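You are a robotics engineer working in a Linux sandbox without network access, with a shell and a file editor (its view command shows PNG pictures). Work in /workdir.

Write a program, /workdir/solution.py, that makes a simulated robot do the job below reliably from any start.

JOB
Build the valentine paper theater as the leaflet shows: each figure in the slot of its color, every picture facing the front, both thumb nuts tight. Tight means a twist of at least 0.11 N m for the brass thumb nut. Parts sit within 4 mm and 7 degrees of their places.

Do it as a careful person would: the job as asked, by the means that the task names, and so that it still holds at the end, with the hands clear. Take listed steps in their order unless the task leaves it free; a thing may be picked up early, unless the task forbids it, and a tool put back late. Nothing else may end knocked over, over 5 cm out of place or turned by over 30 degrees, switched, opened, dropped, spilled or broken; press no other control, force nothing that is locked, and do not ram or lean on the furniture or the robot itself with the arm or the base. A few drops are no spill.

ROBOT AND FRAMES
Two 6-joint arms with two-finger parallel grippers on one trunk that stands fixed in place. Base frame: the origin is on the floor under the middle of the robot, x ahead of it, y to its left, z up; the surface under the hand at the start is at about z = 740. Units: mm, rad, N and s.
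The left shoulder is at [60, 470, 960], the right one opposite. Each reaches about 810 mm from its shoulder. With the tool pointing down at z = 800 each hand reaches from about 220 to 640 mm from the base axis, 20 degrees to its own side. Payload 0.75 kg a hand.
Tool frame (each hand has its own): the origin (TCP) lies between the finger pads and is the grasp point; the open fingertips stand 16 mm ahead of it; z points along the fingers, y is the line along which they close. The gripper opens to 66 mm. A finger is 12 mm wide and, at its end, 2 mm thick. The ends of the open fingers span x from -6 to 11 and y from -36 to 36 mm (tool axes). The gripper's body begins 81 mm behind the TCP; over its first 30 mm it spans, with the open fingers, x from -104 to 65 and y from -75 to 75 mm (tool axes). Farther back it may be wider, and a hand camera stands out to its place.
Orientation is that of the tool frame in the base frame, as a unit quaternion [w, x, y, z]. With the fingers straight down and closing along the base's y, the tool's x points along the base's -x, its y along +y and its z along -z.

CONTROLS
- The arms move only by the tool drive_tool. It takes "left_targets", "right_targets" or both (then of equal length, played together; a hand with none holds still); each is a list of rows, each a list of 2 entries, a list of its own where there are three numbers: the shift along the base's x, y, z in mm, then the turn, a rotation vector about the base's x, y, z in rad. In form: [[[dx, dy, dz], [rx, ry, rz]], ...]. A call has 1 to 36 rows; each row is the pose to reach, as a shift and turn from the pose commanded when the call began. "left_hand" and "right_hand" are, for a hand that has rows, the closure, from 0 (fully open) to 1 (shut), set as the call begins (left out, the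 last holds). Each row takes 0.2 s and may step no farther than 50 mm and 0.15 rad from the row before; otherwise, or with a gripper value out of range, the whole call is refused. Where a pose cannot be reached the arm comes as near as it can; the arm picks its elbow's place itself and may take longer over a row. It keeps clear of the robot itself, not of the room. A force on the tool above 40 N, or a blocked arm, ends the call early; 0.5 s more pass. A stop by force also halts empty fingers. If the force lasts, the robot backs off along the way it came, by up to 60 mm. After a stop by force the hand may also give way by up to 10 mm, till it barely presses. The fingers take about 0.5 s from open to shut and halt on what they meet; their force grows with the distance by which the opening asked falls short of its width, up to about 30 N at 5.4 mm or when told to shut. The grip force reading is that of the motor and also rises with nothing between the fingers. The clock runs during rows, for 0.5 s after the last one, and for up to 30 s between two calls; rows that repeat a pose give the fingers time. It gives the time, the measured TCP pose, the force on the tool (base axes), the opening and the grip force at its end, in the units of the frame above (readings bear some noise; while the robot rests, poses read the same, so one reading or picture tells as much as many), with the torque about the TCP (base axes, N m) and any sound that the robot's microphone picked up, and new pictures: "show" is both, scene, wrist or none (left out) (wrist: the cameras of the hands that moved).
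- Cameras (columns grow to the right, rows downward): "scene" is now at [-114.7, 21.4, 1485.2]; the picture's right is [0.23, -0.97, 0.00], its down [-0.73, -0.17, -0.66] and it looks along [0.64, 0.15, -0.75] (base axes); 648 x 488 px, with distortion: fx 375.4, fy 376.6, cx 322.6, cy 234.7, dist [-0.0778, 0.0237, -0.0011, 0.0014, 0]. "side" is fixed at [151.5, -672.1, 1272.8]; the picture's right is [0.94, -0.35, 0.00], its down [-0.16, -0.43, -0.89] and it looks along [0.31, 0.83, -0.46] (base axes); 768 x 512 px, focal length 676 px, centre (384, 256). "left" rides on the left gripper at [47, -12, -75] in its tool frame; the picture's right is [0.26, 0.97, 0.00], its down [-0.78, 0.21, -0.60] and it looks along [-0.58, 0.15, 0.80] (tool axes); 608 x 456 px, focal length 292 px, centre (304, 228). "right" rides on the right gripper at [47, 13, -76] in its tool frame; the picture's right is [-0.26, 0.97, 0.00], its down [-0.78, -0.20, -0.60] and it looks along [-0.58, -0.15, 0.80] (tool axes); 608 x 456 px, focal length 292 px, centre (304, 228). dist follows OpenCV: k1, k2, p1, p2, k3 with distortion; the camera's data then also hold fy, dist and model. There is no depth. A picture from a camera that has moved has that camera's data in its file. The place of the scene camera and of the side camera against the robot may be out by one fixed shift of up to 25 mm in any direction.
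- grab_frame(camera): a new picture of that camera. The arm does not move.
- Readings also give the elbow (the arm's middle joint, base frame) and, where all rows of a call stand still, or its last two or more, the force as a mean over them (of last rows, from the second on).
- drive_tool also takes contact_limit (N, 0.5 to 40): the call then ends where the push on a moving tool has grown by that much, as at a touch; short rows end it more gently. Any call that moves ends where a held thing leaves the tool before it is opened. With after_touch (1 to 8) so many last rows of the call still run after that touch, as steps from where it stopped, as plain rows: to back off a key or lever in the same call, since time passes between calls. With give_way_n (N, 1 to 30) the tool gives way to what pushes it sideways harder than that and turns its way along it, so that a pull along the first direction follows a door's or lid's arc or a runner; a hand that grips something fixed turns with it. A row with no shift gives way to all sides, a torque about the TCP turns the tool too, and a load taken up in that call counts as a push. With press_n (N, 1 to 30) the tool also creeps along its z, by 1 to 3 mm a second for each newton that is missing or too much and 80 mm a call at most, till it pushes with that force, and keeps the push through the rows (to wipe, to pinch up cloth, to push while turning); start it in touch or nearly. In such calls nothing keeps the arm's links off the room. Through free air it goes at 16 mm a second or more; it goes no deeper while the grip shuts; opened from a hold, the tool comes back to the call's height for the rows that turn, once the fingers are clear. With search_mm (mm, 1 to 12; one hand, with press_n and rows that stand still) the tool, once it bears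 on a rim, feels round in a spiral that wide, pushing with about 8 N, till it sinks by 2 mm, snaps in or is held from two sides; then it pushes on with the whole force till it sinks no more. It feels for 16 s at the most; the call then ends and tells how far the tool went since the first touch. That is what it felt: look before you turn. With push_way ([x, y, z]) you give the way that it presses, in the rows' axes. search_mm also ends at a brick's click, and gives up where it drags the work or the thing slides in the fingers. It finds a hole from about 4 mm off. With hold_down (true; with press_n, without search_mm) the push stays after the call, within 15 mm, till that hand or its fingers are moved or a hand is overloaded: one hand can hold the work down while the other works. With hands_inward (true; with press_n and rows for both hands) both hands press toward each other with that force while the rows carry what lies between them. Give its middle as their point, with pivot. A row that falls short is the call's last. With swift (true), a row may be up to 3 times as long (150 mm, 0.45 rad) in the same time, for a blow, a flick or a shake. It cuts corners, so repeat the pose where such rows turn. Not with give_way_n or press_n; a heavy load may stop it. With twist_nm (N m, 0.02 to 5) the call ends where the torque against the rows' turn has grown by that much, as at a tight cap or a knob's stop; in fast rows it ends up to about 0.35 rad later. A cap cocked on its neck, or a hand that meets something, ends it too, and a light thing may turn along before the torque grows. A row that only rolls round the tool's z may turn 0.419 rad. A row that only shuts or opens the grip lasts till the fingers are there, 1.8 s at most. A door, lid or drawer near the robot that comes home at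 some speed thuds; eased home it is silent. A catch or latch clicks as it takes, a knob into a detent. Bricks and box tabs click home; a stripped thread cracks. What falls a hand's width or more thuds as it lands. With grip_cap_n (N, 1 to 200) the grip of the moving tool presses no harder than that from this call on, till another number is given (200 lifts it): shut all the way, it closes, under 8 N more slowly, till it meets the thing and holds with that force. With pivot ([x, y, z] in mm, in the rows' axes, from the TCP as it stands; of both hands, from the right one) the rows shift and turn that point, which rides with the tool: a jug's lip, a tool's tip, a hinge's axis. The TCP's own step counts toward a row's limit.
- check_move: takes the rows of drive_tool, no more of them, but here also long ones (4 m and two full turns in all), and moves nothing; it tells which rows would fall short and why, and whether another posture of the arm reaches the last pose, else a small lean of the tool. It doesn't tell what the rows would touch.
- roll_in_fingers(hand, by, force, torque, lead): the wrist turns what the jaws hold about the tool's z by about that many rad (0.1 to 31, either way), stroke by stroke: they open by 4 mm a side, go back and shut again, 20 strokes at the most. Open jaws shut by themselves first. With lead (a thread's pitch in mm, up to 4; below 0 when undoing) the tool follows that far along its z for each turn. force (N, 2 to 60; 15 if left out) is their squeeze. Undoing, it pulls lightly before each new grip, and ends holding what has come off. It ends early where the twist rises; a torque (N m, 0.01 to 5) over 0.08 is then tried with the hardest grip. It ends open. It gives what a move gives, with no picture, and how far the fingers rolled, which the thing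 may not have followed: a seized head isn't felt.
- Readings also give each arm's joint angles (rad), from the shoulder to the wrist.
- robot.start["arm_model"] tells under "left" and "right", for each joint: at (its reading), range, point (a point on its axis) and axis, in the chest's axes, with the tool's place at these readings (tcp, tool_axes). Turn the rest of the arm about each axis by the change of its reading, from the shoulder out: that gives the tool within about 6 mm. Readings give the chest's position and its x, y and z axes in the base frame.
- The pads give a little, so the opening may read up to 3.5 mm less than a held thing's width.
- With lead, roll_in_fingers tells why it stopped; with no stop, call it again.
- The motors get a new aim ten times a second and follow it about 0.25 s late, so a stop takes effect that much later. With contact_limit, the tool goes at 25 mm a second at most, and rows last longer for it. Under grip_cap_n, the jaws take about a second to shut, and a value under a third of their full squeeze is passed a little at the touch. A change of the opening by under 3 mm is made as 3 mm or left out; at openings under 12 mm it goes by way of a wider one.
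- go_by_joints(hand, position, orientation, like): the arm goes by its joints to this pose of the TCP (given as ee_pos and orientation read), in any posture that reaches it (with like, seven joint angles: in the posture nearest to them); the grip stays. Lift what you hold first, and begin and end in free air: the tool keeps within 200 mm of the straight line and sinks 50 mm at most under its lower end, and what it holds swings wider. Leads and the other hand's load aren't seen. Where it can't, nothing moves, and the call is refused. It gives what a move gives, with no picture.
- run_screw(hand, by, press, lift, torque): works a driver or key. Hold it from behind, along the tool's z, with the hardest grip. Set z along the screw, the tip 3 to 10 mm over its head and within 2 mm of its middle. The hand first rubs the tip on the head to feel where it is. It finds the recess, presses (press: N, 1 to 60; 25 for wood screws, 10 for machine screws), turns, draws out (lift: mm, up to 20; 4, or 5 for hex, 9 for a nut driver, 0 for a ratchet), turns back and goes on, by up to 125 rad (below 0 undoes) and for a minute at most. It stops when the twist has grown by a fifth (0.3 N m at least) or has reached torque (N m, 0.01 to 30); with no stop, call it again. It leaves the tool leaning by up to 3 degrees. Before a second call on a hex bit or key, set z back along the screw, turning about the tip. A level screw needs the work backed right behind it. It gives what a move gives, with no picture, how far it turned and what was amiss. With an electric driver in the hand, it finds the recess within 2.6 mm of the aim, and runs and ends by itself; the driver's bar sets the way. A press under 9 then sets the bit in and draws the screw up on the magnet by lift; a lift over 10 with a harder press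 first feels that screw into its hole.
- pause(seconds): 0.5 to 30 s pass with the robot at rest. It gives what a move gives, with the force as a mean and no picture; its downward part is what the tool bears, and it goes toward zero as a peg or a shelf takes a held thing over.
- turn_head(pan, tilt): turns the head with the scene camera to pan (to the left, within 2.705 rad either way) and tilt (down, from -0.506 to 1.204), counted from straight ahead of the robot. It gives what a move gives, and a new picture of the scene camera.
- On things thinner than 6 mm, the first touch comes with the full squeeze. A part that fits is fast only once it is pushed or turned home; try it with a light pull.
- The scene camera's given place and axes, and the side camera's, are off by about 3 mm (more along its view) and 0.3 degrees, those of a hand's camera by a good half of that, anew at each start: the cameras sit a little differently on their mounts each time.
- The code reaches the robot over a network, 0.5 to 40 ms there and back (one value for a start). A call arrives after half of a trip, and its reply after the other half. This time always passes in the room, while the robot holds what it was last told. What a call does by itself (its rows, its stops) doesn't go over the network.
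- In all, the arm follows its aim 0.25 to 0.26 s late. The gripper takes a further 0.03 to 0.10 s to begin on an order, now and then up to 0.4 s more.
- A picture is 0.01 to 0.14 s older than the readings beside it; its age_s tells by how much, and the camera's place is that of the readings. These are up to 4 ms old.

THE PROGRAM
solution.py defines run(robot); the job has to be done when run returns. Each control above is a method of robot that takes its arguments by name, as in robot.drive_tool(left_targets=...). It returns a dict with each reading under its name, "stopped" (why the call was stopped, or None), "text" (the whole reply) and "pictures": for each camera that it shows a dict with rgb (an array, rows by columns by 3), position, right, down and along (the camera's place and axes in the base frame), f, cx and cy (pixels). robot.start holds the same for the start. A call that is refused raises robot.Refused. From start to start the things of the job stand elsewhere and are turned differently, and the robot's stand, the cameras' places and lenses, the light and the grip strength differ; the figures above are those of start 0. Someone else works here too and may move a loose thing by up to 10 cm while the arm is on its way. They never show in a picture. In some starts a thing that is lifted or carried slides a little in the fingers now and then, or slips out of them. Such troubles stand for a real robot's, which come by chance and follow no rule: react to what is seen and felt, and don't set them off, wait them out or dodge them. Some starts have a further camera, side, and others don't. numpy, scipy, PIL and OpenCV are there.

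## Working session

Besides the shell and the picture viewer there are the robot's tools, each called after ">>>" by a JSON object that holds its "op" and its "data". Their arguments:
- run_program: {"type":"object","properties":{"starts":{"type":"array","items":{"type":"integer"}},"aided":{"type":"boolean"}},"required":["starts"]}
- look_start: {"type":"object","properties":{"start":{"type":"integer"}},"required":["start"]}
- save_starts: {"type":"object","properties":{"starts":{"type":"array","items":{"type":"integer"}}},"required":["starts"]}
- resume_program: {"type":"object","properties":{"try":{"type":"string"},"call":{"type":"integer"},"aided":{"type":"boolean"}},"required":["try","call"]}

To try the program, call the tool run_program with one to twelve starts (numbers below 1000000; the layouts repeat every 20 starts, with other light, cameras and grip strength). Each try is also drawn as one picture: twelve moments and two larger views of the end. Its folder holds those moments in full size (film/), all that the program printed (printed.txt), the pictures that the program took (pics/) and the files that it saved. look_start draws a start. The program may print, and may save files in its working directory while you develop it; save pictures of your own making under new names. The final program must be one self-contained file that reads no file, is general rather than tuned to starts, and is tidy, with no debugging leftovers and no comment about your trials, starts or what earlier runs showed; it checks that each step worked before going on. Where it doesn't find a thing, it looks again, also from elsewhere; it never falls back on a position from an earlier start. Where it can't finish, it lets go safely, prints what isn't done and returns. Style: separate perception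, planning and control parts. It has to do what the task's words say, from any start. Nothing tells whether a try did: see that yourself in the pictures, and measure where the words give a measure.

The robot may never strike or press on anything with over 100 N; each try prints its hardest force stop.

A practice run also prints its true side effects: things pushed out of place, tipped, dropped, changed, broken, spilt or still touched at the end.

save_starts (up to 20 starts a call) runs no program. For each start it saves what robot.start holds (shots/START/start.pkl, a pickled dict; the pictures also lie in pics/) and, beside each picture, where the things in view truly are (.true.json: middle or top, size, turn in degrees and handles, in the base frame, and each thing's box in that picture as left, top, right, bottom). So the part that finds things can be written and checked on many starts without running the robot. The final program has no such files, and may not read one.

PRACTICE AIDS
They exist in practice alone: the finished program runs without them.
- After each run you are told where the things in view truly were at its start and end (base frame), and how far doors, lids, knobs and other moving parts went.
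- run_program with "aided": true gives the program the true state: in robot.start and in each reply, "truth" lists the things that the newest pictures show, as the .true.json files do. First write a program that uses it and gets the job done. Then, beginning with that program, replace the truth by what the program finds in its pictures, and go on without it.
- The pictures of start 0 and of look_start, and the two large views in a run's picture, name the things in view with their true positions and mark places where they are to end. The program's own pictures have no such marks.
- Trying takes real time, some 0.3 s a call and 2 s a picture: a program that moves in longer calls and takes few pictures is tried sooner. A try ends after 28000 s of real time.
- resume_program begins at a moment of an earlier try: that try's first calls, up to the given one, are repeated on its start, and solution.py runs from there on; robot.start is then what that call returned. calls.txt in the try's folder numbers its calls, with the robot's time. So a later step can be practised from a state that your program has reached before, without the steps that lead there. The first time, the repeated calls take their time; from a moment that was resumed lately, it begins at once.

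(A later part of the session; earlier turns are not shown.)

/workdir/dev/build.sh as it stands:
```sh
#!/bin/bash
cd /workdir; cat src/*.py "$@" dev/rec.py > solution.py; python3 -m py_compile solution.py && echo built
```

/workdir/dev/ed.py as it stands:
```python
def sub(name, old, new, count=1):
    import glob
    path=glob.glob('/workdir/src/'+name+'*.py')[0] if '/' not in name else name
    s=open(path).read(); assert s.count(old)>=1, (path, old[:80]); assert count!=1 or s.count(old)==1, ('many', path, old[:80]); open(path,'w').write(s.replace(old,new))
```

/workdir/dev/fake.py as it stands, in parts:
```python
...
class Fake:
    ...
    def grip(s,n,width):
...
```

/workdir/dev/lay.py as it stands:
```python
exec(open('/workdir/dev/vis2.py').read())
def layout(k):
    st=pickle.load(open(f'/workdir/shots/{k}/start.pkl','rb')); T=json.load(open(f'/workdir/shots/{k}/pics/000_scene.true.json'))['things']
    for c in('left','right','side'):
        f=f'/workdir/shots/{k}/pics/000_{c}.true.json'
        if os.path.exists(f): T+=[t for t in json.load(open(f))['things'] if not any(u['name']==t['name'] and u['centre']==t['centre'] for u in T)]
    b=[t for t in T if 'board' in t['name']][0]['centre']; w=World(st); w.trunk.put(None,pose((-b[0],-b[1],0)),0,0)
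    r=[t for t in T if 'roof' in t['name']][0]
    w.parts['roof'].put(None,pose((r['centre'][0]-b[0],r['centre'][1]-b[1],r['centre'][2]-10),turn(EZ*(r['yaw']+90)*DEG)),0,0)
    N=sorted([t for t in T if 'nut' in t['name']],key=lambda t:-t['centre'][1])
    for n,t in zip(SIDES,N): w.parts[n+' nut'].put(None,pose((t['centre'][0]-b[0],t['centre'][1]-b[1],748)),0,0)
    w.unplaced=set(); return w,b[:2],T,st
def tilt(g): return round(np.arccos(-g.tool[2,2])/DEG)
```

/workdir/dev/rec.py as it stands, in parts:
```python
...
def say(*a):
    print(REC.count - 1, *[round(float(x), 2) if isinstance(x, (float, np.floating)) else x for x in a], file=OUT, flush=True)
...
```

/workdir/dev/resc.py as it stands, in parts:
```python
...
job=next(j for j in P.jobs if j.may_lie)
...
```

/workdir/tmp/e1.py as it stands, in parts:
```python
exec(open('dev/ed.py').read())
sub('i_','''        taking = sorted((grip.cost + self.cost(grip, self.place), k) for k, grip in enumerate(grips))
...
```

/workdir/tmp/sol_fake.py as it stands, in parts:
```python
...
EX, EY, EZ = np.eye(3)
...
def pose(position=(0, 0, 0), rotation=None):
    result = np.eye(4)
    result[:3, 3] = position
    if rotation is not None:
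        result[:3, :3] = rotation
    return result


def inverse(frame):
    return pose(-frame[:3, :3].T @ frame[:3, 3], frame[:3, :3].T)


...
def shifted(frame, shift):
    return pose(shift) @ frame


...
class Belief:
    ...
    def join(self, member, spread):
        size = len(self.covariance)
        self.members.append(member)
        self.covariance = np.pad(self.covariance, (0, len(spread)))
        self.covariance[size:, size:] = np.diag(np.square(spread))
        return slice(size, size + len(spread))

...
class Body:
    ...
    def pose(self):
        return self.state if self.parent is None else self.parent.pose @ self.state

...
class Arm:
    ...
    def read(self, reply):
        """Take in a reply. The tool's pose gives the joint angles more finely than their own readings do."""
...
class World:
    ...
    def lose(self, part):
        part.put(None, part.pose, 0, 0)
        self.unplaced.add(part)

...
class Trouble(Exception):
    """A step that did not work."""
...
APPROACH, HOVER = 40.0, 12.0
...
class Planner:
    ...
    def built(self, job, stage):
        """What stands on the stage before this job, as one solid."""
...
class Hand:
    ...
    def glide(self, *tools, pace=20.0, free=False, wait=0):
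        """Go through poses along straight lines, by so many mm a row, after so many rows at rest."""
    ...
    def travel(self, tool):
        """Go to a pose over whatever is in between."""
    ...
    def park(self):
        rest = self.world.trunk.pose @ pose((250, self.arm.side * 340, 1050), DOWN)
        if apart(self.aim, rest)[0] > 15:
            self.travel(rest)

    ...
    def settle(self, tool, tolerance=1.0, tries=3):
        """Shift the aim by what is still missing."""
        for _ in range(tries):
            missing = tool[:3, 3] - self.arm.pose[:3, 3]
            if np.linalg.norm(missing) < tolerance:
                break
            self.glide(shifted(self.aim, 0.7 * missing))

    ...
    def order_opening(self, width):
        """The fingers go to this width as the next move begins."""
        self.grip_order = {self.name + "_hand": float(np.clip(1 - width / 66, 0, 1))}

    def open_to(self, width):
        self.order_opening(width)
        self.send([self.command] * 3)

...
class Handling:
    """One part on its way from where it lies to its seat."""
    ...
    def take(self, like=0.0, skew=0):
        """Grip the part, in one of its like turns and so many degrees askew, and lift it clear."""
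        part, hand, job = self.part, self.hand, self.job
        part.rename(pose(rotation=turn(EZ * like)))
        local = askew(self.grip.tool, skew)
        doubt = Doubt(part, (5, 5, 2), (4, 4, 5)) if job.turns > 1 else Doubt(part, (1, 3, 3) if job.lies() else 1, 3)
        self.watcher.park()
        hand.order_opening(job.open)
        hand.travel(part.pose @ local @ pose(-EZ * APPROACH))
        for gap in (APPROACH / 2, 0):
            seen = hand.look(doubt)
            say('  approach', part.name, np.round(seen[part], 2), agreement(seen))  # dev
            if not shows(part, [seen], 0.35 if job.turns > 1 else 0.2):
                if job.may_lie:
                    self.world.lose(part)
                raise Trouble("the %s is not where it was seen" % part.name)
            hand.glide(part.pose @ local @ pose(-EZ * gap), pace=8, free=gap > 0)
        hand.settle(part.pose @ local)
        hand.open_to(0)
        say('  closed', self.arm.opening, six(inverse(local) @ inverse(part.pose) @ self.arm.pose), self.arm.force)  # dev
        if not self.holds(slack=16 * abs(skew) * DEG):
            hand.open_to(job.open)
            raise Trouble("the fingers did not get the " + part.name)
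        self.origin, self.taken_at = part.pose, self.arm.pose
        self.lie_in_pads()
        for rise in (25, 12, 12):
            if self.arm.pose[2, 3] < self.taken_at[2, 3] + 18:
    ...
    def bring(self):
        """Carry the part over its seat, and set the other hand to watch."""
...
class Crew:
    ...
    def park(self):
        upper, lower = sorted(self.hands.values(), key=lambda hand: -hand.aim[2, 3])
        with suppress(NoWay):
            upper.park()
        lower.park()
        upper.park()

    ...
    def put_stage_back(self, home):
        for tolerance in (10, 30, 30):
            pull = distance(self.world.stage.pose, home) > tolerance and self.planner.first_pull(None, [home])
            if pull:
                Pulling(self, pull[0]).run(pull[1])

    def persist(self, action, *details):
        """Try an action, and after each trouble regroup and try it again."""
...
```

```bash
cd /workdir; export OMP_NUM_THREADS=1 OPENBLAS_NUM_THREADS=1; cat dev/ed.py; tail -3 tmp/fake17.txt; python3 - <<'E'
exec(open('dev/ed.py').read())
sub('k_','''        self.watcher.park()
        hand.order_opening(job.open)
        hand.travel(part.pose @ local @ pose(-EZ * APPROACH))
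''','''        over_ground = pose(EZ * 4 * self.grip.lying)
        self.watcher.park()
        hand.order_opening(job.open)
        hand.travel(part.pose @ local @ pose(-EZ * APPROACH))
''')
sub('k_','''            hand.glide(part.pose @ local @ pose(-EZ * gap), pace=8, free=gap > 0)
        hand.settle(part.pose @ local)
''','''            hand.glide(over_ground @ part.pose @ local @ pose(-EZ * gap), pace=8, free=gap > 0)
        hand.settle(over_ground @ part.pose @ local)
        if self.grip.lying:
            hand.glide(shifted(hand.aim, -EZ * 4.5), pace=2)
''')
E
timeout 280 python3 dev/resc.py 1 8
```

```text
def sub(name, old, new, count=1):
    import glob
    path=glob.glob('/workdir/src/'+name+'*.py')[0] if '/' not in name else name
    s=open(path).read(); assert s.count(old)>=1, (path, old[:80]); assert count!=1 or s.count(old)==1, ('many', path, old[:80]); open(path,'w').write(s.replace(old,new))
  FAKE let go roof [-150.2    0.3  746.4   -0.2    0.  -179.9] back up
  FAKE call 70 TOUCH left mail box -1.1
stage [ 41.   0. 764.   0.   0.   0.] 1.5918150814702736
[ -88. -155.] -180 back ['topple165/12>60'] 1.7 1 s
[ -52. -155.] 0 face ['shift'] 1.7 1 s
[ -88. -155.] -180 face ['shift'] 1.7 1 s
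[ -52. -155.] 0 back ['topple165/12>60'] 1.9 1 s
[-146. -197.] -165 back ['shift', 'topple15/45>60'] 1.7 3 s
[ -81. -110.] -29 back ['topple165/45>60'] 1.7 1 s
[-116. -149.] 174 face ['shift'] 1.7 1 s
[ -21. -157.] 26 back ['shift', 'topple15/45>60'] 1.8 3 s
```

```bash
cd /workdir; cat > dev/e_drop.py <<'E'


def experiment(robot):
    import os
    N, M = eval(os.environ.get('SPAN', '0,99'))
    crew = Crew(robot)
    crew.persist(crew.survey)
    home = crew.world.stage.pose
    near = crew.world.trunk.pose[0, 3] > -485
    rng = np.random.default_rng(int(abs(robot.start['left_ee_pos'][0]) * 10 + robot.start['pictures']['scene']['rgb'].sum() % 1000))
    left = [4 if near else 0]; bring = Handling.bring

    def dropping(self):
        if left[0] <= 0 or not self.job.may_lie or robot_time() > 2250: return bring(self)
        left[0] -= 1; h = rng.uniform(15, 70); say('DROP from', h)
        self.hand.travel(shifted(self.job.stand, (rng.choice([-1, 1]) * rng.uniform(2, 8), rng.uniform(-6, 6), h)) @ self.job.stand @ inverse(self.job.stand) @ inverse(self.part.state)); self.hand.open_to(66); self.world.lose(self.part)
        raise Trouble('dropped')
    robot_time = lambda: REC.time
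    Handling.bring = dropping
    for job in crew.planner.jobs[N:M]:
        if REC.time > float(os.environ.get('LIMIT', 2700)): return say('TIME LIMIT')
        Crew.TRIES = 11 if near and job.may_lie else 7
        try:
            crew.persist(crew.do, job)
        except Trouble as trouble:
            print('GAVE UP', job.part.name); say('GAVE UP', job.part.name)
            try: crew.persist(crew.finish)
            except Trouble: pass
    for action in (lambda: crew.put_stage_back(home), crew.finish):
        try: crew.persist(action)
        except Trouble: pass
    missing = [job.part.name for job in crew.planner.jobs if job not in crew.done]
    print("Not done: " + ", ".join(missing) if missing else "The theater is built.")
E
cat dev/rec.py | head -70; cat tmp/fake17.txt | cut -c1-160 | tail -30
```

```text
import pickle, time, sys
np.set_printoptions(precision=2, suppress=True, linewidth=220)
class Rec:
    def __init__(s, robot):
        s.robot = robot; s.start = robot.start; s.Refused = robot.Refused; s.count = 0; s.file = open('log.stream', 'wb'); s.add('start', {}, robot.start)
    def add(s, name, kw, r):
        r = dict(r); r['wall'] = time.time(); s.time = r.get("time", s.__dict__.get("time", 0))
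        if r.get('pictures'):
            r['pictures'] = {k: {**p, 'rgb': cv2.imencode('.png', np.ascontiguousarray(p['rgb']))[1]} for k, p in r['pictures'].items()}
        pickle.dump((name, kw, r), s.file); s.file.flush(); s.count += 1
        odd = [l for l in r.get('text', '').split('\n') if l and not l.startswith(('left', 'right', 'time', 'chest', 'head', 'taken'))]
        if odd and name != 'start': say('TEXT', odd)
    def __getattr__(s, name):
        f = getattr(s.robot, name)
        def call(**kw):
            r = f(**kw); s.add(name, kw, r); return r
        return call
OUT = open('out.txt', 'w'); KEPT = open('views.stream', 'wb')
def say(*a):
    print(REC.count - 1, *[round(float(x), 2) if isinstance(x, (float, np.floating)) else x for x in a], file=OUT, flush=True)
def six(p):
    d = as_six(p); return np.r_[d[:3], d[3:] / DEG].round(1)
def keep(view, drawn):
    pickle.dump((REC.count - 1, dict(pose=view.pose, bodies={b.name: b.pose for b in drawn})), KEPT); KEPT.flush()
plain_run = run
def run(robot):
    global REC
    REC = Rec.__new__(Rec); REC.__init__(robot); t = time.process_time(); w = time.time()
    try: globals().get('experiment', plain_run)(REC)
    except Exception:
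        import traceback; traceback.print_exc(); traceback.print_exc(file=OUT); OUT.flush()
    finally: say('END cpu', time.process_time() - t, 'sim', REC.time, 'wall', time.time() - w)
  FAKE let go roof [-150.2    0.3  746.4   -0.2    0.  -179.9] back up
  FAKE call 70 TOUCH left mail box -1.1
```

```bash
cd /workdir; sleep 240; cat tmp/fake17.txt | cut -c1-160 | tail -30; ps aux | grep fake.py | head -3; ls -la out.txt tmp/out.txt 2>/dev/null
```

```text
  FAKE let go roof [-150.2    0.3  746.4   -0.2    0.  -179.9] back up
  FAKE call 70 TOUCH left mail box -1.1
  FAKE call 228 TOUCH right right wall -1.7
  FAKE call 302 TOUCH right green flat -1.2
The theater is built.
layout 17 calls 640 time 1466 not seated: [] {'left nut': np.float64(0.37), 'right nut': np.float64(0.28)} stage [ 39.1  -0.8 764.    0.    0.   -0.2] cpu 324
rss 179
agent     5209  0.0  0.0   4320  2640 ?        S    12:03   0:00 grep fake.py
```

```bash
cd /workdir; export OMP_NUM_THREADS=1 OPENBLAS_NUM_THREADS=1; sed -i 's/ @ self.job.stand @ inverse(self.job.stand)//' dev/e_drop.py; dev/build.sh dev/e_drop.py; cp -r src bak/src_029; python3 -c "import ast;ast.parse(open('solution.py').read())"; grep -n "def shifted" -A3 src/a_math.py
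```

```text
built
66:def shifted(frame, shift):
67-    return pose(shift) @ frame
68-
69-
```

>>> {"op": "run_program", "data": {"starts": [406,415,417,426,435,437,410,430,401,403,412,418], "aided": true}}

```text
start 406: the program ran to its end; ended at 2048 s after 1119 calls; force stops 0; side effects: none; picture: runs/029_start406/film.png
truly, at the start (base frame, mm): grooved side wall middle [635.0, 121.0, 826.0], turned -90.0 degrees; grooved side wall middle [635.0, -175.0, 826.0], turned 90.0 degrees; blue sky flat middle [690.0, -299.0, 810.0], turned -90.0 degrees; green garden flat middle [592.0, 245.0, 810.0], turned -90.0 degrees; pink hearts flat middle [590.0, -299.0, 810.0], turned -90.0 degrees; red curtain flat middle [690.0, 245.0, 810.0], turned -90.0 degrees; bear figure middle [490.0, -337.0, 790.0], turned -90.0 degrees; puppy figure middle [490.0, 282.0, 792.0], turned -90.0 degrees; lamb figure middle [455.0, 208.0, 786.0], turned -90.0 degrees; mail box figure middle [455.0, -262.0, 781.0], turned -90.0 degrees; yellow flower bush middle [490.0, -182.0, 768.0], turned -90.0 degrees; theater roof middle [469.0, -28.0, 766.0], turned -105.0 degrees; heart crest middle [490.0, 128.0, 783.0], turned -90.0 degrees; brass thumb nut middle [430.0, 108.0, 754.0], turned -90.0 degrees; brass thumb nut middle [415.0, -206.0, 754.0], turned -153.0 degrees; blue project board middle [560.0, -27.0, 752.0], turned -90.0 degrees
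truly, at the end (base frame, mm): grooved side wall middle [606.0, 46.0, 826.0], turned -91.0 degrees; grooved side wall middle [605.0, -96.0, 826.0], turned 89.0 degrees; blue sky flat middle [641.0, -25.0, 823.0], turned -91.0 degrees; green garden flat middle [617.0, -25.0, 823.0], turned -90.0 degrees; pink hearts flat middle [593.0, -25.0, 823.0], turned -90.0 degrees; red curtain flat middle [570.0, -25.0, 823.0], turned -90.0 degrees; bear figure middle [605.0, -5.0, 792.0], turned -91.0 degrees; puppy figure middle [605.0, -45.0, 794.0], turned -91.0 degrees; lamb figure middle [629.0, -27.0, 788.0], turned -91.0 degrees; mail box figure middle [581.0, 19.0, 783.0], turned -91.0 degrees; yellow flower bush middle [553.0, -54.0, 770.0], turned -91.0 degrees; theater roof middle [606.0, -25.0, 893.0], turned -90.0 degrees; heart crest middle [606.0, -25.0, 924.0], turned -90.0 degrees; brass thumb nut middle [606.0, 49.0, 897.0], turned 173.0 degrees; brass thumb nut middle [605.0, -98.0, 897.0], turned 177.0 degrees
The theater is built.

start 415: the program ran to its end; ended at 2108 s after 1113 calls; force stops 0; side effects: none; picture: runs/029_start415/film.png
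truly, at the start (base frame, mm): grooved side wall middle [635.0, 121.0, 826.0], turned -90.0 degrees; grooved side wall middle [635.0, -175.0, 826.0], turned 90.0 degrees; blue sky flat middle [690.0, -299.0, 810.0], turned -90.0 degrees; green garden flat middle [592.0, 245.0, 810.0], turned -90.0 degrees; pink hearts flat middle [590.0, -299.0, 810.0], turned -90.0 degrees; red curtain flat middle [690.0, 245.0, 810.0], turned -90.0 degrees; bear figure middle [490.0, -337.0, 790.0], turned -90.0 degrees; puppy figure middle [490.0, 282.0, 792.0], turned -90.0 degrees; lamb figure middle [455.0, 208.0, 786.0], turned -90.0 degrees; mail box figure middle [455.0, -262.0, 781.0], turned -90.0 degrees; yellow flower bush middle [490.0, -182.0, 768.0], turned -90.0 degrees; theater roof middle [460.0, -27.0, 766.0], turned -90.0 degrees; heart crest middle [490.0, 128.0, 783.0], turned -90.0 degrees; brass thumb nut middle [425.0, 142.0, 754.0], turned -119.0 degrees; brass thumb nut middle [430.0, -162.0, 754.0], turned -90.0 degrees; blue project board middle [560.0, -27.0, 752.0], turned -90.0 degrees
truly, at the end (base frame, mm): grooved side wall middle [598.0, 34.0, 826.0], turned -93.0 degrees; grooved side wall middle [591.0, -108.0, 826.0], turned 87.0 degrees; blue sky flat middle [631.0, -39.0, 823.0], turned -93.0 degrees; green garden flat middle [607.0, -37.0, 823.0], turned -93.0 degrees; pink hearts flat middle [583.0, -36.0, 823.0], turned -93.0 degrees; red curtain flat middle [559.0, -35.0, 823.0], turned -93.0 degrees; bear figure middle [596.0, -18.0, 792.0], turned -93.0 degrees; puppy figure middle [594.0, -58.0, 794.0], turned -93.0 degrees; lamb figure middle [618.0, -40.0, 788.0], turned -93.0 degrees; mail box figure middle [573.0, 7.0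, 783.0], turned -93.0 degrees; yellow flower bush middle [541.0, -64.0, 770.0], turned -93.0 degrees; theater roof middle [596.0, -37.0, 893.0], turned -93.0 degrees; heart crest middle [596.0, -37.0, 924.0], turned -93.0 degrees; brass thumb nut middle [599.0, 36.0, 897.0], turned -161.0 degrees; brass thumb nut middle [591.0, -110.0, 897.0], turned -135.0 degrees
The theater is built.

start 417: the program ran to its end; ended at 2001 s after 1056 calls; force stops 0; side effects: none; picture: runs/029_start417/film.png
truly, at the start (base frame, mm): grooved side wall middle [635.0, 171.0, 826.0], turned -90.0 degrees; grooved side wall middle [635.0, -125.0, 826.0], turned 90.0 degrees; blue sky flat middle [690.0, -249.0, 810.0], turned -90.0 degrees; green garden flat middle [592.0, 295.0, 810.0], turned -90.0 degrees; pink hearts flat middle [590.0, -249.0, 810.0], turned -90.0 degrees; red curtain flat middle [690.0, 295.0, 810.0], turned -90.0 degrees; bear figure middle [490.0, -287.0, 790.0], turned -90.0 degrees; puppy figure middle [490.0, 332.0, 792.0], turned -90.0 degrees; lamb figure middle [455.0, 258.0, 786.0], turned -90.0 degrees; mail box figure middle [455.0, -212.0, 781.0], turned -90.0 degrees; yellow flower bush middle [490.0, -132.0, 768.0], turned -90.0 degrees; theater roof middle [438.0, 21.0, 763.0], turned 45.0 degrees; heart crest middle [490.0, 178.0, 783.0], turned -90.0 degrees; brass thumb nut middle [410.0, 148.0, 754.0], turned 148.0 degrees; brass thumb nut middle [430.0, -112.0, 754.0], turned -90.0 degrees; blue project board middle [560.0, 23.0, 752.0], turned -90.0 degrees
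truly, at the end (base frame, mm): grooved side wall middle [599.0, 88.0, 826.0], turned -92.0 degrees; grooved side wall middle [595.0, -53.0, 827.0], turned 88.0 degrees; blue sky flat middle [633.0, 16.0, 823.0], turned -91.0 degrees; green garden flat middle [609.0, 17.0, 823.0], turned -91.0 degrees; pink hearts flat middle [585.0, 18.0, 823.0], turned -91.0 degrees; red curtain flat middle [561.0, 18.0, 823.0], turned -91.0 degrees; bear figure middle [598.0, 37.0, 792.0], turned -92.0 degrees; puppy figure middle [596.0, -3.0, 794.0], turned -92.0 degrees; lamb figure middle [621.0, 15.0, 788.0], turned -92.0 degrees; mail box figure middle [575.0, 61.0, 783.0], turned -92.0 degrees; yellow flower bush middle [544.0, -11.0, 770.0], turned -92.0 degrees; theater roof middle [598.0, 17.0, 893.0], turned 89.0 degrees; heart crest middle [598.0, 17.0, 924.0], turned -91.0 degrees; brass thumb nut middle [599.0, 90.0, 897.0], turned 126.0 degrees; brass thumb nut middle [595.0, -55.0, 897.0], turned -112.0 degrees
The theater is built.

start 426: the program ran to its end; ended at 2831 s after 1609 calls; force stops 0; side effects: th bush on the floor; th wall0 is still touched; picture: runs/029_start426/film.png
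truly, at the start (base frame, mm): grooved side wall middle [635.0, 121.0, 826.0], turned -90.0 degrees; grooved side wall middle [635.0, -175.0, 826.0], turned 90.0 degrees; blue sky flat middle [690.0, -299.0, 810.0], turned -90.0 degrees; green garden flat middle [592.0, 245.0, 810.0], turned -90.0 degrees; pink hearts flat middle [590.0, -299.0, 810.0], turned -90.0 degrees; red curtain flat middle [690.0, 245.0, 810.0], turned -90.0 degrees; bear figure middle [490.0, -337.0, 790.0], turned -90.0 degrees; puppy figure middle [490.0, 282.0, 792.0], turned -90.0 degrees; lamb figure middle [455.0, 208.0, 786.0], turned -90.0 degrees; mail box figure middle [455.0, -262.0, 781.0], turned -90.0 degrees; yellow flower bush middle [490.0, -182.0, 768.0], turned -90.0 degrees; theater roof middle [469.0, -28.0, 766.0], turned -105.0 degrees; heart crest middle [490.0, 128.0, 783.0], turned -90.0 degrees; brass thumb nut middle [430.0, 108.0, 754.0], turned -90.0 degrees; brass thumb nut middle [415.0, -206.0, 754.0], turned -153.0 degrees; blue project board middle [560.0, -27.0, 752.0], turned -90.0 degrees
truly, at the end (base frame, mm): grooved side wall middle [556.0, 76.0, 827.0], turned -78.0 degrees; grooved side wall middle [587.0, -62.0, 827.0], turned 102.0 degrees; blue sky flat middle [606.0, 15.0, 823.0], turned -77.0 degrees; green garden flat middle [583.0, 10.0, 823.0], turned -77.0 degrees; pink hearts flat middle [559.0, 5.0, 823.0], turned -77.0 degrees; red curtain flat middle [536.0, 0.0, 823.0], turned -78.0 degrees; bear figure middle [568.0, 26.0, 792.0], turned -78.0 degrees; puppy figure middle [576.0, -13.0, 794.0], turned -78.0 degrees; lamb figure middle [595.0, 10.0, 788.0], turned -77.0 degrees; mail box figure middle [538.0, 44.0, 783.0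], turned -78.0 degrees; yellow flower bush middle [97.0, -368.0, 1.0], turned -45.0 degrees; theater roof middle [572.0, 8.0, 893.0], turned -77.0 degrees; heart crest middle [572.0, 8.0, 924.0], turned -77.0 degrees; brass thumb nut middle [556.0, 78.0, 897.0], turned 171.0 degrees; brass thumb nut middle [587.0, -65.0, 897.0], turned -170.0 degrees; theater stage middle [567.0, 6.0, 756.0], turned -78.0 degrees
e bush is not to be seen
GAVE UP bush
Traceback (most recent call last):
  File "solution.py", line 2586, in run
    try: globals().get('experiment', plain_run)(REC)
         ~~~~~~~~~~~~~~~~~~~~~~~~~~~~~~~~~~~~~~^^^^^
  File "solution.py", line 2552, in experiment
    try: crew.persist(action)
         ~~~~~~~~~~~~^^^^^^^^
  File "solution.py", line 2494, in persist
    return action(*details)
  File "solution.py", line 2551, in <lambda>
    for action in (lambda: crew.put_stage_back(home), crew.finish):
                           ~~~~~~~~~~~~~~~~~~~^^^^^^
  File "solution.py", line 2486, in put_stage_back
    Pulling(self, pull[0]).run(pull[1])
    ~~~~~~~~~~~~~~~~~~~~~~~~~~^^^^^^^^^
  File "solution.py", line 2234, in run
    self.leg(between(stage.pose, goal, min(0.9, 1.3 * self.LEG / off)))
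    ~~~~~~~~^^^^^^^^^^^^^^^^^^^^^^^^^^^^^^^^^^^^^^^^^^^^^^^^^^^^^^^^^^^
  File "solution.py", line 2217, in leg
    hand.look(self.doubt)
    ~~~~~~~~~^^^^^^^^^^^^
  File "solution.py", line 1871, in look
    return self.world.see(self.picture(), *doubts)
           ~~~~~~~~~~~~~~^^^^^^^^^^^^^^^^^^^^^^^^^
  File "solution.py", line 925, in see
    near = belief.fit(view, group, drawn)
  File "solution.py", line 645, in fit
    values, information, agrees = edges.solve(slopes, np.r_[-applied, np.zeros(6 * len(bodies))], reach,
                                  ~~~~~~~~~~~^^^^^^^^^^^^^^^^^^^^^^^^^^^^^^^^^^^^^^^^^^^^^^^^^^^^^^^^^^^
  File "solution.py", line 578, in solve
    values, width = self.best_guess(slopes, reach) if guess else (np.zeros(len(centre)), max(reach / 3, 0.8))
                    ~~~~~~~~~~~~~~~^^^^^^^^^^^^^^^
  File "solution.py", line 560, in best_guess
    _, size, ways = np.linalg.svd(slopes[some], full_matrices=False)
                    ~~~~~~~~~~~~~^^^^^^^^^^^^^^^^^^^^^^^^^^^^^^^^^^^
numpy.linalg.LinAlgError: SVD did not converge

start 435: the program ran to its end; ended at 2303 s after 1261 calls; force stops 0; side effects: none; picture: runs/029_start435/film.png
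truly, at the start (base frame, mm): grooved side wall middle [635.0, 121.0, 826.0], turned -90.0 degrees; grooved side wall middle [635.0, -175.0, 826.0], turned 90.0 degrees; blue sky flat middle [690.0, -299.0, 810.0], turned -90.0 degrees; green garden flat middle [592.0, 245.0, 810.0], turned -90.0 degrees; pink hearts flat middle [590.0, -299.0, 810.0], turned -90.0 degrees; red curtain flat middle [690.0, 245.0, 810.0], turned -90.0 degrees; bear figure middle [490.0, -337.0, 790.0], turned -90.0 degrees; puppy figure middle [490.0, 282.0, 792.0], turned -90.0 degrees; lamb figure middle [455.0, 208.0, 786.0], turned -90.0 degrees; mail box figure middle [455.0, -262.0, 781.0], turned -90.0 degrees; yellow flower bush middle [490.0, -182.0, 768.0], turned -90.0 degrees; theater roof middle [460.0, -27.0, 766.0], turned -90.0 degrees; heart crest middle [490.0, 128.0, 783.0], turned -90.0 degrees; brass thumb nut middle [425.0, 142.0, 754.0], turned -119.0 degrees; brass thumb nut middle [430.0, -162.0, 754.0], turned -90.0 degrees; blue project board middle [560.0, -27.0, 752.0], turned -90.0 degrees
truly, at the end (base frame, mm): grooved side wall middle [606.0, 41.0, 826.0], turned -91.0 degrees; grooved side wall middle [603.0, -100.0, 826.0], turned 88.0 degrees; blue sky flat middle [640.0, -30.0, 823.0], turned -91.0 degrees; green garden flat middle [616.0, -29.0, 823.0], turned -91.0 degrees; pink hearts flat middle [592.0, -29.0, 823.0], turned -91.0 degrees; red curtain flat middle [569.0, -29.0, 823.0], turned -91.0 degrees; bear figure middle [605.0, -9.0, 792.0], turned -91.0 degrees; puppy figure middle [604.0, -50.0, 794.0], turned -91.0 degrees; lamb figure middle [628.0, -32.0, 788.0], turned -91.0 degrees; mail box figure middle [581.0, 15.0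, 783.0], turned -91.0 degrees; yellow flower bush middle [551.0, -58.0, 770.0], turned -91.0 degrees; theater roof middle [605.0, -30.0, 893.0], turned -91.0 degrees; heart crest middle [605.0, -30.0, 924.0], turned -91.0 degrees; brass thumb nut middle [606.0, 44.0, 897.0], turned -116.0 degrees; brass thumb nut middle [603.0, -102.0, 897.0], turned -130.0 degrees
The theater is built.

start 437: the program ran to its end; ended at 2045 s after 1085 calls; force stops 0; side effects: none; picture: runs/029_start437/film.png
truly, at the start (base frame, mm): grooved side wall middle [635.0, 171.0, 826.0], turned -90.0 degrees; grooved side wall middle [635.0, -125.0, 826.0], turned 90.0 degrees; blue sky flat middle [690.0, -249.0, 810.0], turned -90.0 degrees; green garden flat middle [592.0, 295.0, 810.0], turned -90.0 degrees; pink hearts flat middle [590.0, -249.0, 810.0], turned -90.0 degrees; red curtain flat middle [690.0, 295.0, 810.0], turned -90.0 degrees; bear figure middle [490.0, -287.0, 790.0], turned -90.0 degrees; puppy figure middle [490.0, 332.0, 792.0], turned -90.0 degrees; lamb figure middle [455.0, 258.0, 786.0], turned -90.0 degrees; mail box figure middle [455.0, -212.0, 781.0], turned -90.0 degrees; yellow flower bush middle [490.0, -132.0, 768.0], turned -90.0 degrees; theater roof middle [438.0, 21.0, 763.0], turned 45.0 degrees; heart crest middle [490.0, 178.0, 783.0], turned -90.0 degrees; brass thumb nut middle [410.0, 148.0, 754.0], turned 148.0 degrees; brass thumb nut middle [430.0, -112.0, 754.0], turned -90.0 degrees; blue project board middle [560.0, 23.0, 752.0], turned -90.0 degrees
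truly, at the end (base frame, mm): grooved side wall middle [599.0, 88.0, 826.0], turned -93.0 degrees; grooved side wall middle [593.0, -54.0, 826.0], turned 87.0 degrees; blue sky flat middle [632.0, 16.0, 823.0], turned -92.0 degrees; green garden flat middle [608.0, 17.0, 823.0], turned -92.0 degrees; pink hearts flat middle [584.0, 18.0, 823.0], turned -92.0 degrees; red curtain flat middle [561.0, 18.0, 823.0], turned -92.0 degrees; bear figure middle [597.0, 37.0, 792.0], turned -92.0 degrees; puppy figure middle [595.0, -3.0, 794.0], turned -92.0 degrees; lamb figure middle [620.0, 14.0, 788.0], turned -92.0 degrees; mail box figure middle [574.0, 61.0, 783.0], turned -92.0 degrees; yellow flower bush middle [543.0, -11.0, 770.0], turned -93.0 degrees; theater roof middle [597.0, 17.0, 893.0], turned 88.0 degrees; heart crest middle [597.0, 17.0, 924.0], turned -92.0 degrees; brass thumb nut middle [599.0, 91.0, 897.0], turned 123.0 degrees; brass thumb nut middle [593.0, -56.0, 897.0], turned -114.0 degrees
Trouble: the right arm stopped: stopped in row 10 (right hand): the held thing left the tool; the commanded pose is now the measured one
The theater is built.

start 410: the program ran to its end; ended at 1549 s after 792 calls; force stops 0; side effects: none; picture: runs/029_start410/film.png
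truly, at the start (base frame, mm): grooved side wall middle [585.0, 171.0, 826.0], turned -90.0 degrees; grooved side wall middle [585.0, -125.0, 826.0], turned 90.0 degrees; blue sky flat middle [640.0, -249.0, 810.0], turned -90.0 degrees; green garden flat middle [542.0, 295.0, 810.0], turned -90.0 degrees; pink hearts flat middle [540.0, -249.0, 810.0], turned -90.0 degrees; red curtain flat middle [640.0, 295.0, 810.0], turned -90.0 degrees; bear figure middle [440.0, -287.0, 790.0], turned -90.0 degrees; puppy figure middle [440.0, 332.0, 792.0], turned -90.0 degrees; lamb figure middle [405.0, 258.0, 786.0], turned -90.0 degrees; mail box figure middle [405.0, -212.0, 781.0], turned -90.0 degrees; yellow flower bush middle [440.0, -132.0, 768.0], turned -90.0 degrees; theater roof middle [410.0, 23.0, 766.0], turned -90.0 degrees; heart crest middle [440.0, 178.0, 783.0], turned -90.0 degrees; brass thumb nut middle [391.0, 146.0, 754.0], turned 144.0 degrees; brass thumb nut middle [377.0, -159.0, 754.0], turned 98.0 degrees; blue project board middle [510.0, 23.0, 752.0], turned -90.0 degrees
truly, at the end (base frame, mm): grooved side wall middle [548.0, 86.0, 826.0], turned -93.0 degrees; grooved side wall middle [540.0, -55.0, 826.0], turned 86.0 degrees; blue sky flat middle [580.0, 14.0, 823.0], turned -93.0 degrees; green garden flat middle [556.0, 15.0, 823.0], turned -93.0 degrees; pink hearts flat middle [532.0, 17.0, 823.0], turned -93.0 degrees; red curtain flat middle [509.0, 17.0, 823.0], turned -93.0 degrees; bear figure middle [545.0, 35.0, 792.0], turned -93.0 degrees; puppy figure middle [543.0, -5.0, 794.0], turned -93.0 degrees; lamb figure middle [568.0, 12.0, 788.0], turned -93.0 degrees; mail box figure middle [523.0, 60.0, 783.0],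 turned -93.0 degrees; yellow flower bush middle [490.0, -11.0, 770.0], turned -93.0 degrees; theater roof middle [545.0, 16.0, 893.0], turned -93.0 degrees; heart crest middle [545.0, 16.0, 924.0], turned -93.0 degrees; brass thumb nut middle [549.0, 89.0, 897.0], turned 84.0 degrees; brass thumb nut middle [540.0, -58.0, 897.0], turned 55.0 degrees
The theater is built.

start 430: the program ran to its end; ended at 1549 s after 777 calls; force stops 0; side effects: none; picture: runs/029_start430/film.png
truly, at the start (base frame, mm): grooved side wall middle [585.0, 171.0, 826.0], turned -90.0 degrees; grooved side wall middle [585.0, -125.0, 826.0], turned 90.0 degrees; blue sky flat middle [640.0, -249.0, 810.0], turned -90.0 degrees; green garden flat middle [542.0, 295.0, 810.0], turned -90.0 degrees; pink hearts flat middle [540.0, -249.0, 810.0], turned -90.0 degrees; red curtain flat middle [640.0, 295.0, 810.0], turned -90.0 degrees; bear figure middle [440.0, -287.0, 790.0], turned -90.0 degrees; puppy figure middle [440.0, 332.0, 792.0], turned -90.0 degrees; lamb figure middle [405.0, 258.0, 786.0], turned -90.0 degrees; mail box figure middle [405.0, -212.0, 781.0], turned -90.0 degrees; yellow flower bush middle [440.0, -132.0, 768.0], turned -90.0 degrees; theater roof middle [410.0, 23.0, 766.0], turned -90.0 degrees; heart crest middle [440.0, 178.0, 783.0], turned -90.0 degrees; brass thumb nut middle [391.0, 146.0, 754.0], turned 144.0 degrees; brass thumb nut middle [377.0, -159.0, 754.0], turned 98.0 degrees; blue project board middle [510.0, 23.0, 752.0], turned -90.0 degrees
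truly, at the end (base frame, mm): grooved side wall middle [538.0, 83.0, 826.0], turned -93.0 degrees; grooved side wall middle [531.0, -58.0, 826.0], turned 87.0 degrees; blue sky flat middle [570.0, 11.0, 823.0], turned -93.0 degrees; green garden flat middle [546.0, 12.0, 823.0], turned -93.0 degrees; pink hearts flat middle [522.0, 13.0, 823.0], turned -93.0 degrees; red curtain flat middle [499.0, 15.0, 823.0], turned -93.0 degrees; bear figure middle [535.0, 32.0, 792.0], turned -93.0 degrees; puppy figure middle [534.0, -8.0, 794.0], turned -93.0 degrees; lamb figure middle [558.0, 10.0, 788.0], turned -93.0 degrees; mail box figure middle [512.0, 57.0, 783.0], turned -93.0 degrees; yellow flower bush middle [481.0, -15.0, 770.0], turned -93.0 degrees; theater roof middle [535.0, 14.0, 893.0], turned -92.0 degrees; heart crest middle [535.0, 14.0, 924.0], turned -92.0 degrees; brass thumb nut middle [538.0, 86.0, 897.0], turned 84.0 degrees; brass thumb nut middle [531.0, -61.0, 897.0], turned 49.0 degrees
The theater is built.

start 401: the program ran to its end; ended at 1959 s after 976 calls; force stops 2, the hardest at 44 N; side effects: none; picture: runs/029_start401/film.png
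truly, at the start (base frame, mm): grooved side wall middle [535.0, 171.0, 826.0], turned -90.0 degrees; grooved side wall middle [535.0, -125.0, 826.0], turned 90.0 degrees; blue sky flat middle [590.0, -249.0, 810.0], turned -90.0 degrees; green garden flat middle [492.0, 295.0, 810.0], turned -90.0 degrees; pink hearts flat middle [490.0, -249.0, 810.0], turned -90.0 degrees; red curtain flat middle [590.0, 295.0, 810.0], turned -90.0 degrees; bear figure middle [390.0, -287.0, 790.0], turned -90.0 degrees; puppy figure middle [390.0, 332.0, 792.0], turned -90.0 degrees; lamb figure middle [355.0, 258.0, 786.0], turned -90.0 degrees; mail box figure middle [355.0, -212.0, 781.0], turned -90.0 degrees; yellow flower bush middle [390.0, -132.0, 768.0], turned -90.0 degrees; theater roof middle [331.0, 32.0, 764.0], turned 130.0 degrees; heart crest middle [390.0, 178.0, 783.0], turned -90.0 degrees; brass thumb nut middle [320.0, 198.0, 754.0], turned 146.0 degrees; brass thumb nut middle [330.0, -112.0, 754.0], turned -90.0 degrees; theater stage middle [501.0, 23.0, 756.0], turned -90.0 degrees
truly, at the end (base frame, mm): grooved side wall middle [499.0, 85.0, 826.0], turned -92.0 degrees; grooved side wall middle [494.0, -56.0, 826.0], turned 87.0 degrees; blue sky flat middle [532.0, 13.0, 823.0], turned -92.0 degrees; green garden flat middle [508.0, 14.0, 823.0], turned -92.0 degrees; pink hearts flat middle [484.0, 15.0, 823.0], turned -92.0 degrees; red curtain flat middle [461.0, 16.0, 823.0], turned -92.0 degrees; bear figure middle [497.0, 34.0, 792.0], turned -92.0 degrees; puppy figure middle [497.0, -6.0, 794.0], turned -92.0 degrees; lamb figure middle [520.0, 12.0, 788.0], turned -92.0 degrees; mail box figure middle [474.0, 59.0, 783.0], turned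 -92.0 degrees; yellow flower bush middle [422.0, -220.0, 749.0], turned -112.0 degrees; theater roof middle [497.0, 15.0, 893.0], turned 88.0 degrees; heart crest middle [497.0, 15.0, 924.0], turned -92.0 degrees; brass thumb nut middle [499.0, 87.0, 897.0], turned 136.0 degrees; brass thumb nut middle [494.0, -59.0, 897.0], turned -115.0 degrees
Trouble: dropped
Trouble: the right arm stopped: stopped in row 26 (right hand): the held thing left the tool; the commanded pose is now the measured one
Trouble: the fingers did not get the bush
Trouble: the bush is not where it was seen
Trouble: dropped
Trouble: the fingers did not get the bush
Trouble: the bush is not where it was seen
Trouble: the right arm stopped: stopped in row 3 (right hand): the force on the tool passed its limit at 42 N (the readings are from after the stop); the commanded pose is now the measured one
Trouble: the right arm stopped: stopped in row 3 (right hand): the force on the tool passed its limit at 44 N (the readings are from after the stop); the commanded pose is now the measured one
Trouble: dropped
Trouble: the fingers did not get the bush
GAVE UP bush
Not done: bush

start 403: the program ran to its end; ended at 1556 s after 802 calls; force stops 0; side effects: none; picture: runs/029_start403/film.png
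truly, at the start (base frame, mm): grooved side wall middle [535.0, 221.0, 826.0], turned -90.0 degrees; grooved side wall middle [535.0, -75.0, 826.0], turned 90.0 degrees; blue sky flat middle [590.0, -199.0, 810.0], turned -90.0 degrees; green garden flat middle [492.0, 345.0, 810.0], turned -90.0 degrees; pink hearts flat middle [490.0, -199.0, 810.0], turned -90.0 degrees; red curtain flat middle [590.0, 345.0, 810.0], turned -90.0 degrees; bear figure middle [390.0, -237.0, 790.0], turned -90.0 degrees; puppy figure middle [390.0, 382.0, 792.0], turned -90.0 degrees; lamb figure middle [355.0, 308.0, 786.0], turned -90.0 degrees; mail box figure middle [355.0, -162.0, 781.0], turned -90.0 degrees; yellow flower bush middle [390.0, -82.0, 768.0], turned -90.0 degrees; theater roof middle [312.0, 60.0, 761.0], turned 72.0 degrees; heart crest middle [390.0, 228.0, 783.0], turned -90.0 degrees; brass thumb nut middle [330.0, 208.0, 754.0], turned -90.0 degrees; brass thumb nut middle [330.0, -62.0, 754.0], turned -90.0 degrees; blue project board middle [460.0, 73.0, 752.0], turned -90.0 degrees
truly, at the end (base frame, mm): grooved side wall middle [503.0, 134.0, 826.0], turned -99.0 degrees; grooved side wall middle [482.0, -6.0, 826.0], turned 81.0 degrees; blue sky flat middle [528.0, 58.0, 823.0], turned -98.0 degrees; green garden flat middle [504.0, 62.0, 823.0], turned -98.0 degrees; pink hearts flat middle [481.0, 66.0, 823.0], turned -98.0 degrees; red curtain flat middle [457.0, 69.0, 823.0], turned -98.0 degrees; bear figure middle [495.0, 84.0, 792.0], turned -98.0 degrees; puppy figure middle [489.0, 44.0, 794.0], turned -99.0 degrees; lamb figure middle [516.0, 59.0, 788.0], turned -98.0 degrees; mail box figure middle [475.0, 110.0, 783.0], turned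 -98.0 degrees; yellow flower bush middle [406.0, -86.0, 759.0], turned -89.0 degrees; theater roof middle [493.0, 64.0, 893.0], turned 82.0 degrees; heart crest middle [493.0, 64.0, 924.0], turned -98.0 degrees; brass thumb nut middle [503.0, 137.0, 897.0], turned -120.0 degrees; brass thumb nut middle [482.0, -9.0, 897.0], turned -138.0 degrees
Trouble: dropped
Trouble: dropped
Trouble: no hand can get at the bush
Trouble: no hand can get at the bush
Trouble: no hand can get at the bush
Trouble: no hand can get at the bush
Trouble: no hand can get at the bush
Trouble: no hand can get at the bush
Trouble: no hand can get at the bush
Trouble: no hand can get at the bush
Trouble: no hand can get at the bush
GAVE UP bush
Not done: bush

start 412: the program ran to its end; ended at 2361 s after 1151 calls; force stops 0; side effects: none; picture: runs/029_start412/film.png
truly, at the start (base frame, mm): grooved side wall middle [535.0, 121.0, 826.0], turned -90.0 degrees; grooved side wall middle [535.0, -175.0, 826.0], turned 90.0 degrees; blue sky flat middle [590.0, -299.0, 810.0], turned -90.0 degrees; green garden flat middle [492.0, 245.0, 810.0], turned -90.0 degrees; pink hearts flat middle [490.0, -299.0, 810.0], turned -90.0 degrees; red curtain flat middle [590.0, 245.0, 810.0], turned -90.0 degrees; bear figure middle [390.0, -337.0, 790.0], turned -90.0 degrees; puppy figure middle [390.0, 282.0, 792.0], turned -90.0 degrees; lamb figure middle [355.0, 208.0, 786.0], turned -90.0 degrees; mail box figure middle [355.0, -262.0, 781.0], turned -90.0 degrees; yellow flower bush middle [390.0, -182.0, 768.0], turned -90.0 degrees; theater roof middle [360.0, -27.0, 766.0], turned -90.0 degrees; heart crest middle [390.0, 128.0, 783.0], turned -90.0 degrees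; brass thumb nut middle [330.0, 108.0, 754.0], turned -90.0 degrees; brass thumb nut middle [330.0, -162.0, 754.0], turned -90.0 degrees; blue project board middle [460.0, -27.0, 752.0], turned -90.0 degrees
truly, at the end (base frame, mm): grooved side wall middle [494.0, 31.0, 826.0], turned -93.0 degrees; grooved side wall middle [487.0, -110.0, 826.0], turned 87.0 degrees; blue sky flat middle [526.0, -41.0, 823.0], turned -93.0 degrees; green garden flat middle [502.0, -40.0, 823.0], turned -93.0 degrees; pink hearts flat middle [478.0, -39.0, 823.0], turned -93.0 degrees; red curtain flat middle [454.0, -37.0, 823.0], turned -93.0 degrees; bear figure middle [491.0, -20.0, 792.0], turned -93.0 degrees; puppy figure middle [489.0, -60.0, 794.0], turned -93.0 degrees; lamb figure middle [514.0, -43.0, 788.0], turned -93.0 degrees; mail box figure middle [468.0, 5.0, 783.0], turned -93.0 degrees; yellow flower bush middle [265.0, -242.0, 741.0], turned 137.0 degrees; theater roof middle [491.0, -39.0, 893.0], turned -93.0 degrees; heart crest middle [491.0, -39.0, 924.0], turned -93.0 degrees; brass thumb nut middle [494.0, 34.0, 897.0], turned -138.0 degrees; brass thumb nut middle [486.0, -113.0, 897.0], turned -81.0 degrees
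Trouble: dropped
Trouble: dropped
Trouble: the bush is not where it was seen
Trouble: dropped
Trouble: the bush is not to be seen
Trouble: the bush is not to be seen
Trouble: the fingers did not get the bush
Trouble: the bush is not where it was seen
Trouble: the bush is not to be seen
Trouble: the bush is not to be seen
Trouble: the bush is not to be seen
GAVE UP bush
Not done: bush

start 418: the program ran to its end; ended at 2379 s after 1080 calls; force stops 3, the hardest at 44 N; side effects: none; picture: runs/029_start418/film.png
truly, at the start (base frame, mm): grooved side wall middle [485.0, 121.0, 826.0], turned -90.0 degrees; grooved side wall middle [485.0, -175.0, 826.0], turned 90.0 degrees; blue sky flat middle [540.0, -299.0, 810.0], turned -90.0 degrees; green garden flat middle [442.0, 245.0, 810.0], turned -90.0 degrees; pink hearts flat middle [440.0, -299.0, 810.0], turned -90.0 degrees; red curtain flat middle [540.0, 245.0, 810.0], turned -90.0 degrees; bear figure middle [340.0, -337.0, 790.0], turned -90.0 degrees; puppy figure middle [340.0, 282.0, 792.0], turned -90.0 degrees; lamb figure middle [305.0, 208.0, 786.0], turned -90.0 degrees; mail box figure middle [305.0, -262.0, 781.0], turned -90.0 degrees; yellow flower bush middle [340.0, -182.0, 768.0], turned -90.0 degrees; theater roof middle [310.0, -27.0, 766.0], turned -90.0 degrees; heart crest middle [340.0, 128.0, 783.0], turned -90.0 degrees; brass thumb nut middle [297.0, 117.0, 754.0], turned -108.0 degrees; brass thumb nut middle [277.0, -194.0, 754.0], turned 28.0 degrees; blue project board middle [410.0, -27.0, 752.0], turned -90.0 degrees
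truly, at the end (base frame, mm): grooved side wall middle [451.0, 36.0, 826.0], turned -92.0 degrees; grooved side wall middle [447.0, -106.0, 826.0], turned 88.0 degrees; blue sky flat middle [484.0, -36.0, 823.0], turned -92.0 degrees; green garden flat middle [460.0, -35.0, 823.0], turned -92.0 degrees; pink hearts flat middle [436.0, -35.0, 823.0], turned -92.0 degrees; red curtain flat middle [413.0, -35.0, 823.0], turned -92.0 degrees; bear figure middle [449.0, -15.0, 792.0], turned -92.0 degrees; puppy figure middle [448.0, -56.0, 794.0], turned -92.0 degrees; lamb figure middle [472.0, -38.0, 788.0], turned -92.0 degrees; mail box figure middle [426.0, 8.0, 783.0], turned -92.0 degrees; yellow flower bush middle [358.0, -220.0, 749.0], turned -26.0 degrees; theater roof middle [449.0, -34.0, 893.0], turned -91.0 degrees; heart crest middle [449.0, -34.0, 924.0], turned -91.0 degrees; brass thumb nut middle [451.0, 38.0, 897.0], turned -170.0 degrees; brass thumb nut middle [446.0, -109.0, 897.0], turned -16.0 degrees
Trouble: dropped
Trouble: dropped
Trouble: the bush is not to be seen
Trouble: the bush is not to be seen
Trouble: the fingers did not get the bush
Trouble: the bush is not where it was seen
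Trouble: the fingers did not get the bush
Trouble: the bush is not where it was seen
Trouble: the right arm stopped: stopped in row 3 (right hand): the force on the tool passed its limit at 40 N (the readings are from after the stop); the commanded pose is now the measured one
Trouble: the right arm stopped: stopped in row 3 (right hand): the force on the tool passed its limit at 44 N (the readings are from after the stop); the commanded pose is now the measured one
Trouble: the right arm stopped: stopped in row 1 (right hand): the force on the tool passed its limit at 43 N (the readings are from after the stop); the commanded pose is now the measured one
GAVE UP bush
Not done: bush
```

```bash
cd /workdir; for r in 406 415 417 426 435 437 410 430; do echo "== $r"; grep -E "TROUBLE|NOT HOME|GAVE|PULL|PARK" runs/029_start$r/out.txt | cut -c1-110 | awk '{print $1,$2,$3,$4,$5,$6,$7,$8,$9,$10,$11}' | head -30 | grep -v PULL; grep -c PULL runs/029_start$r/out.txt; done
```

```text
== 406
19 PARK ROOF        
16
== 415
19 PARK ROOF        
489 NOT HOME        
561 NOT HOME        
12
== 417
19 PARK ROOF        
412 NOT HOME        
11
== 426
19 PARK ROOF        
520 TROUBLE the right arm stopped: stopped in row 6 (right
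1213 NOT HOME        
1218 NOT HOME        
1224 NOT HOME        
1232 NOT HOME        
1237 NOT HOME        
1242 NOT HOME        
1247 NOT HOME        
1253 NOT HOME        
1264 TROUBLE the bush does not sit at its place 
1333 TROUBLE the bush does not go in   
20
== 435
19 PARK ROOF        
20
== 437
19 PARK ROOF        
1022 TROUBLE the right arm stopped: stopped in row 10 (right
14
== 410
1
== 430
1
```

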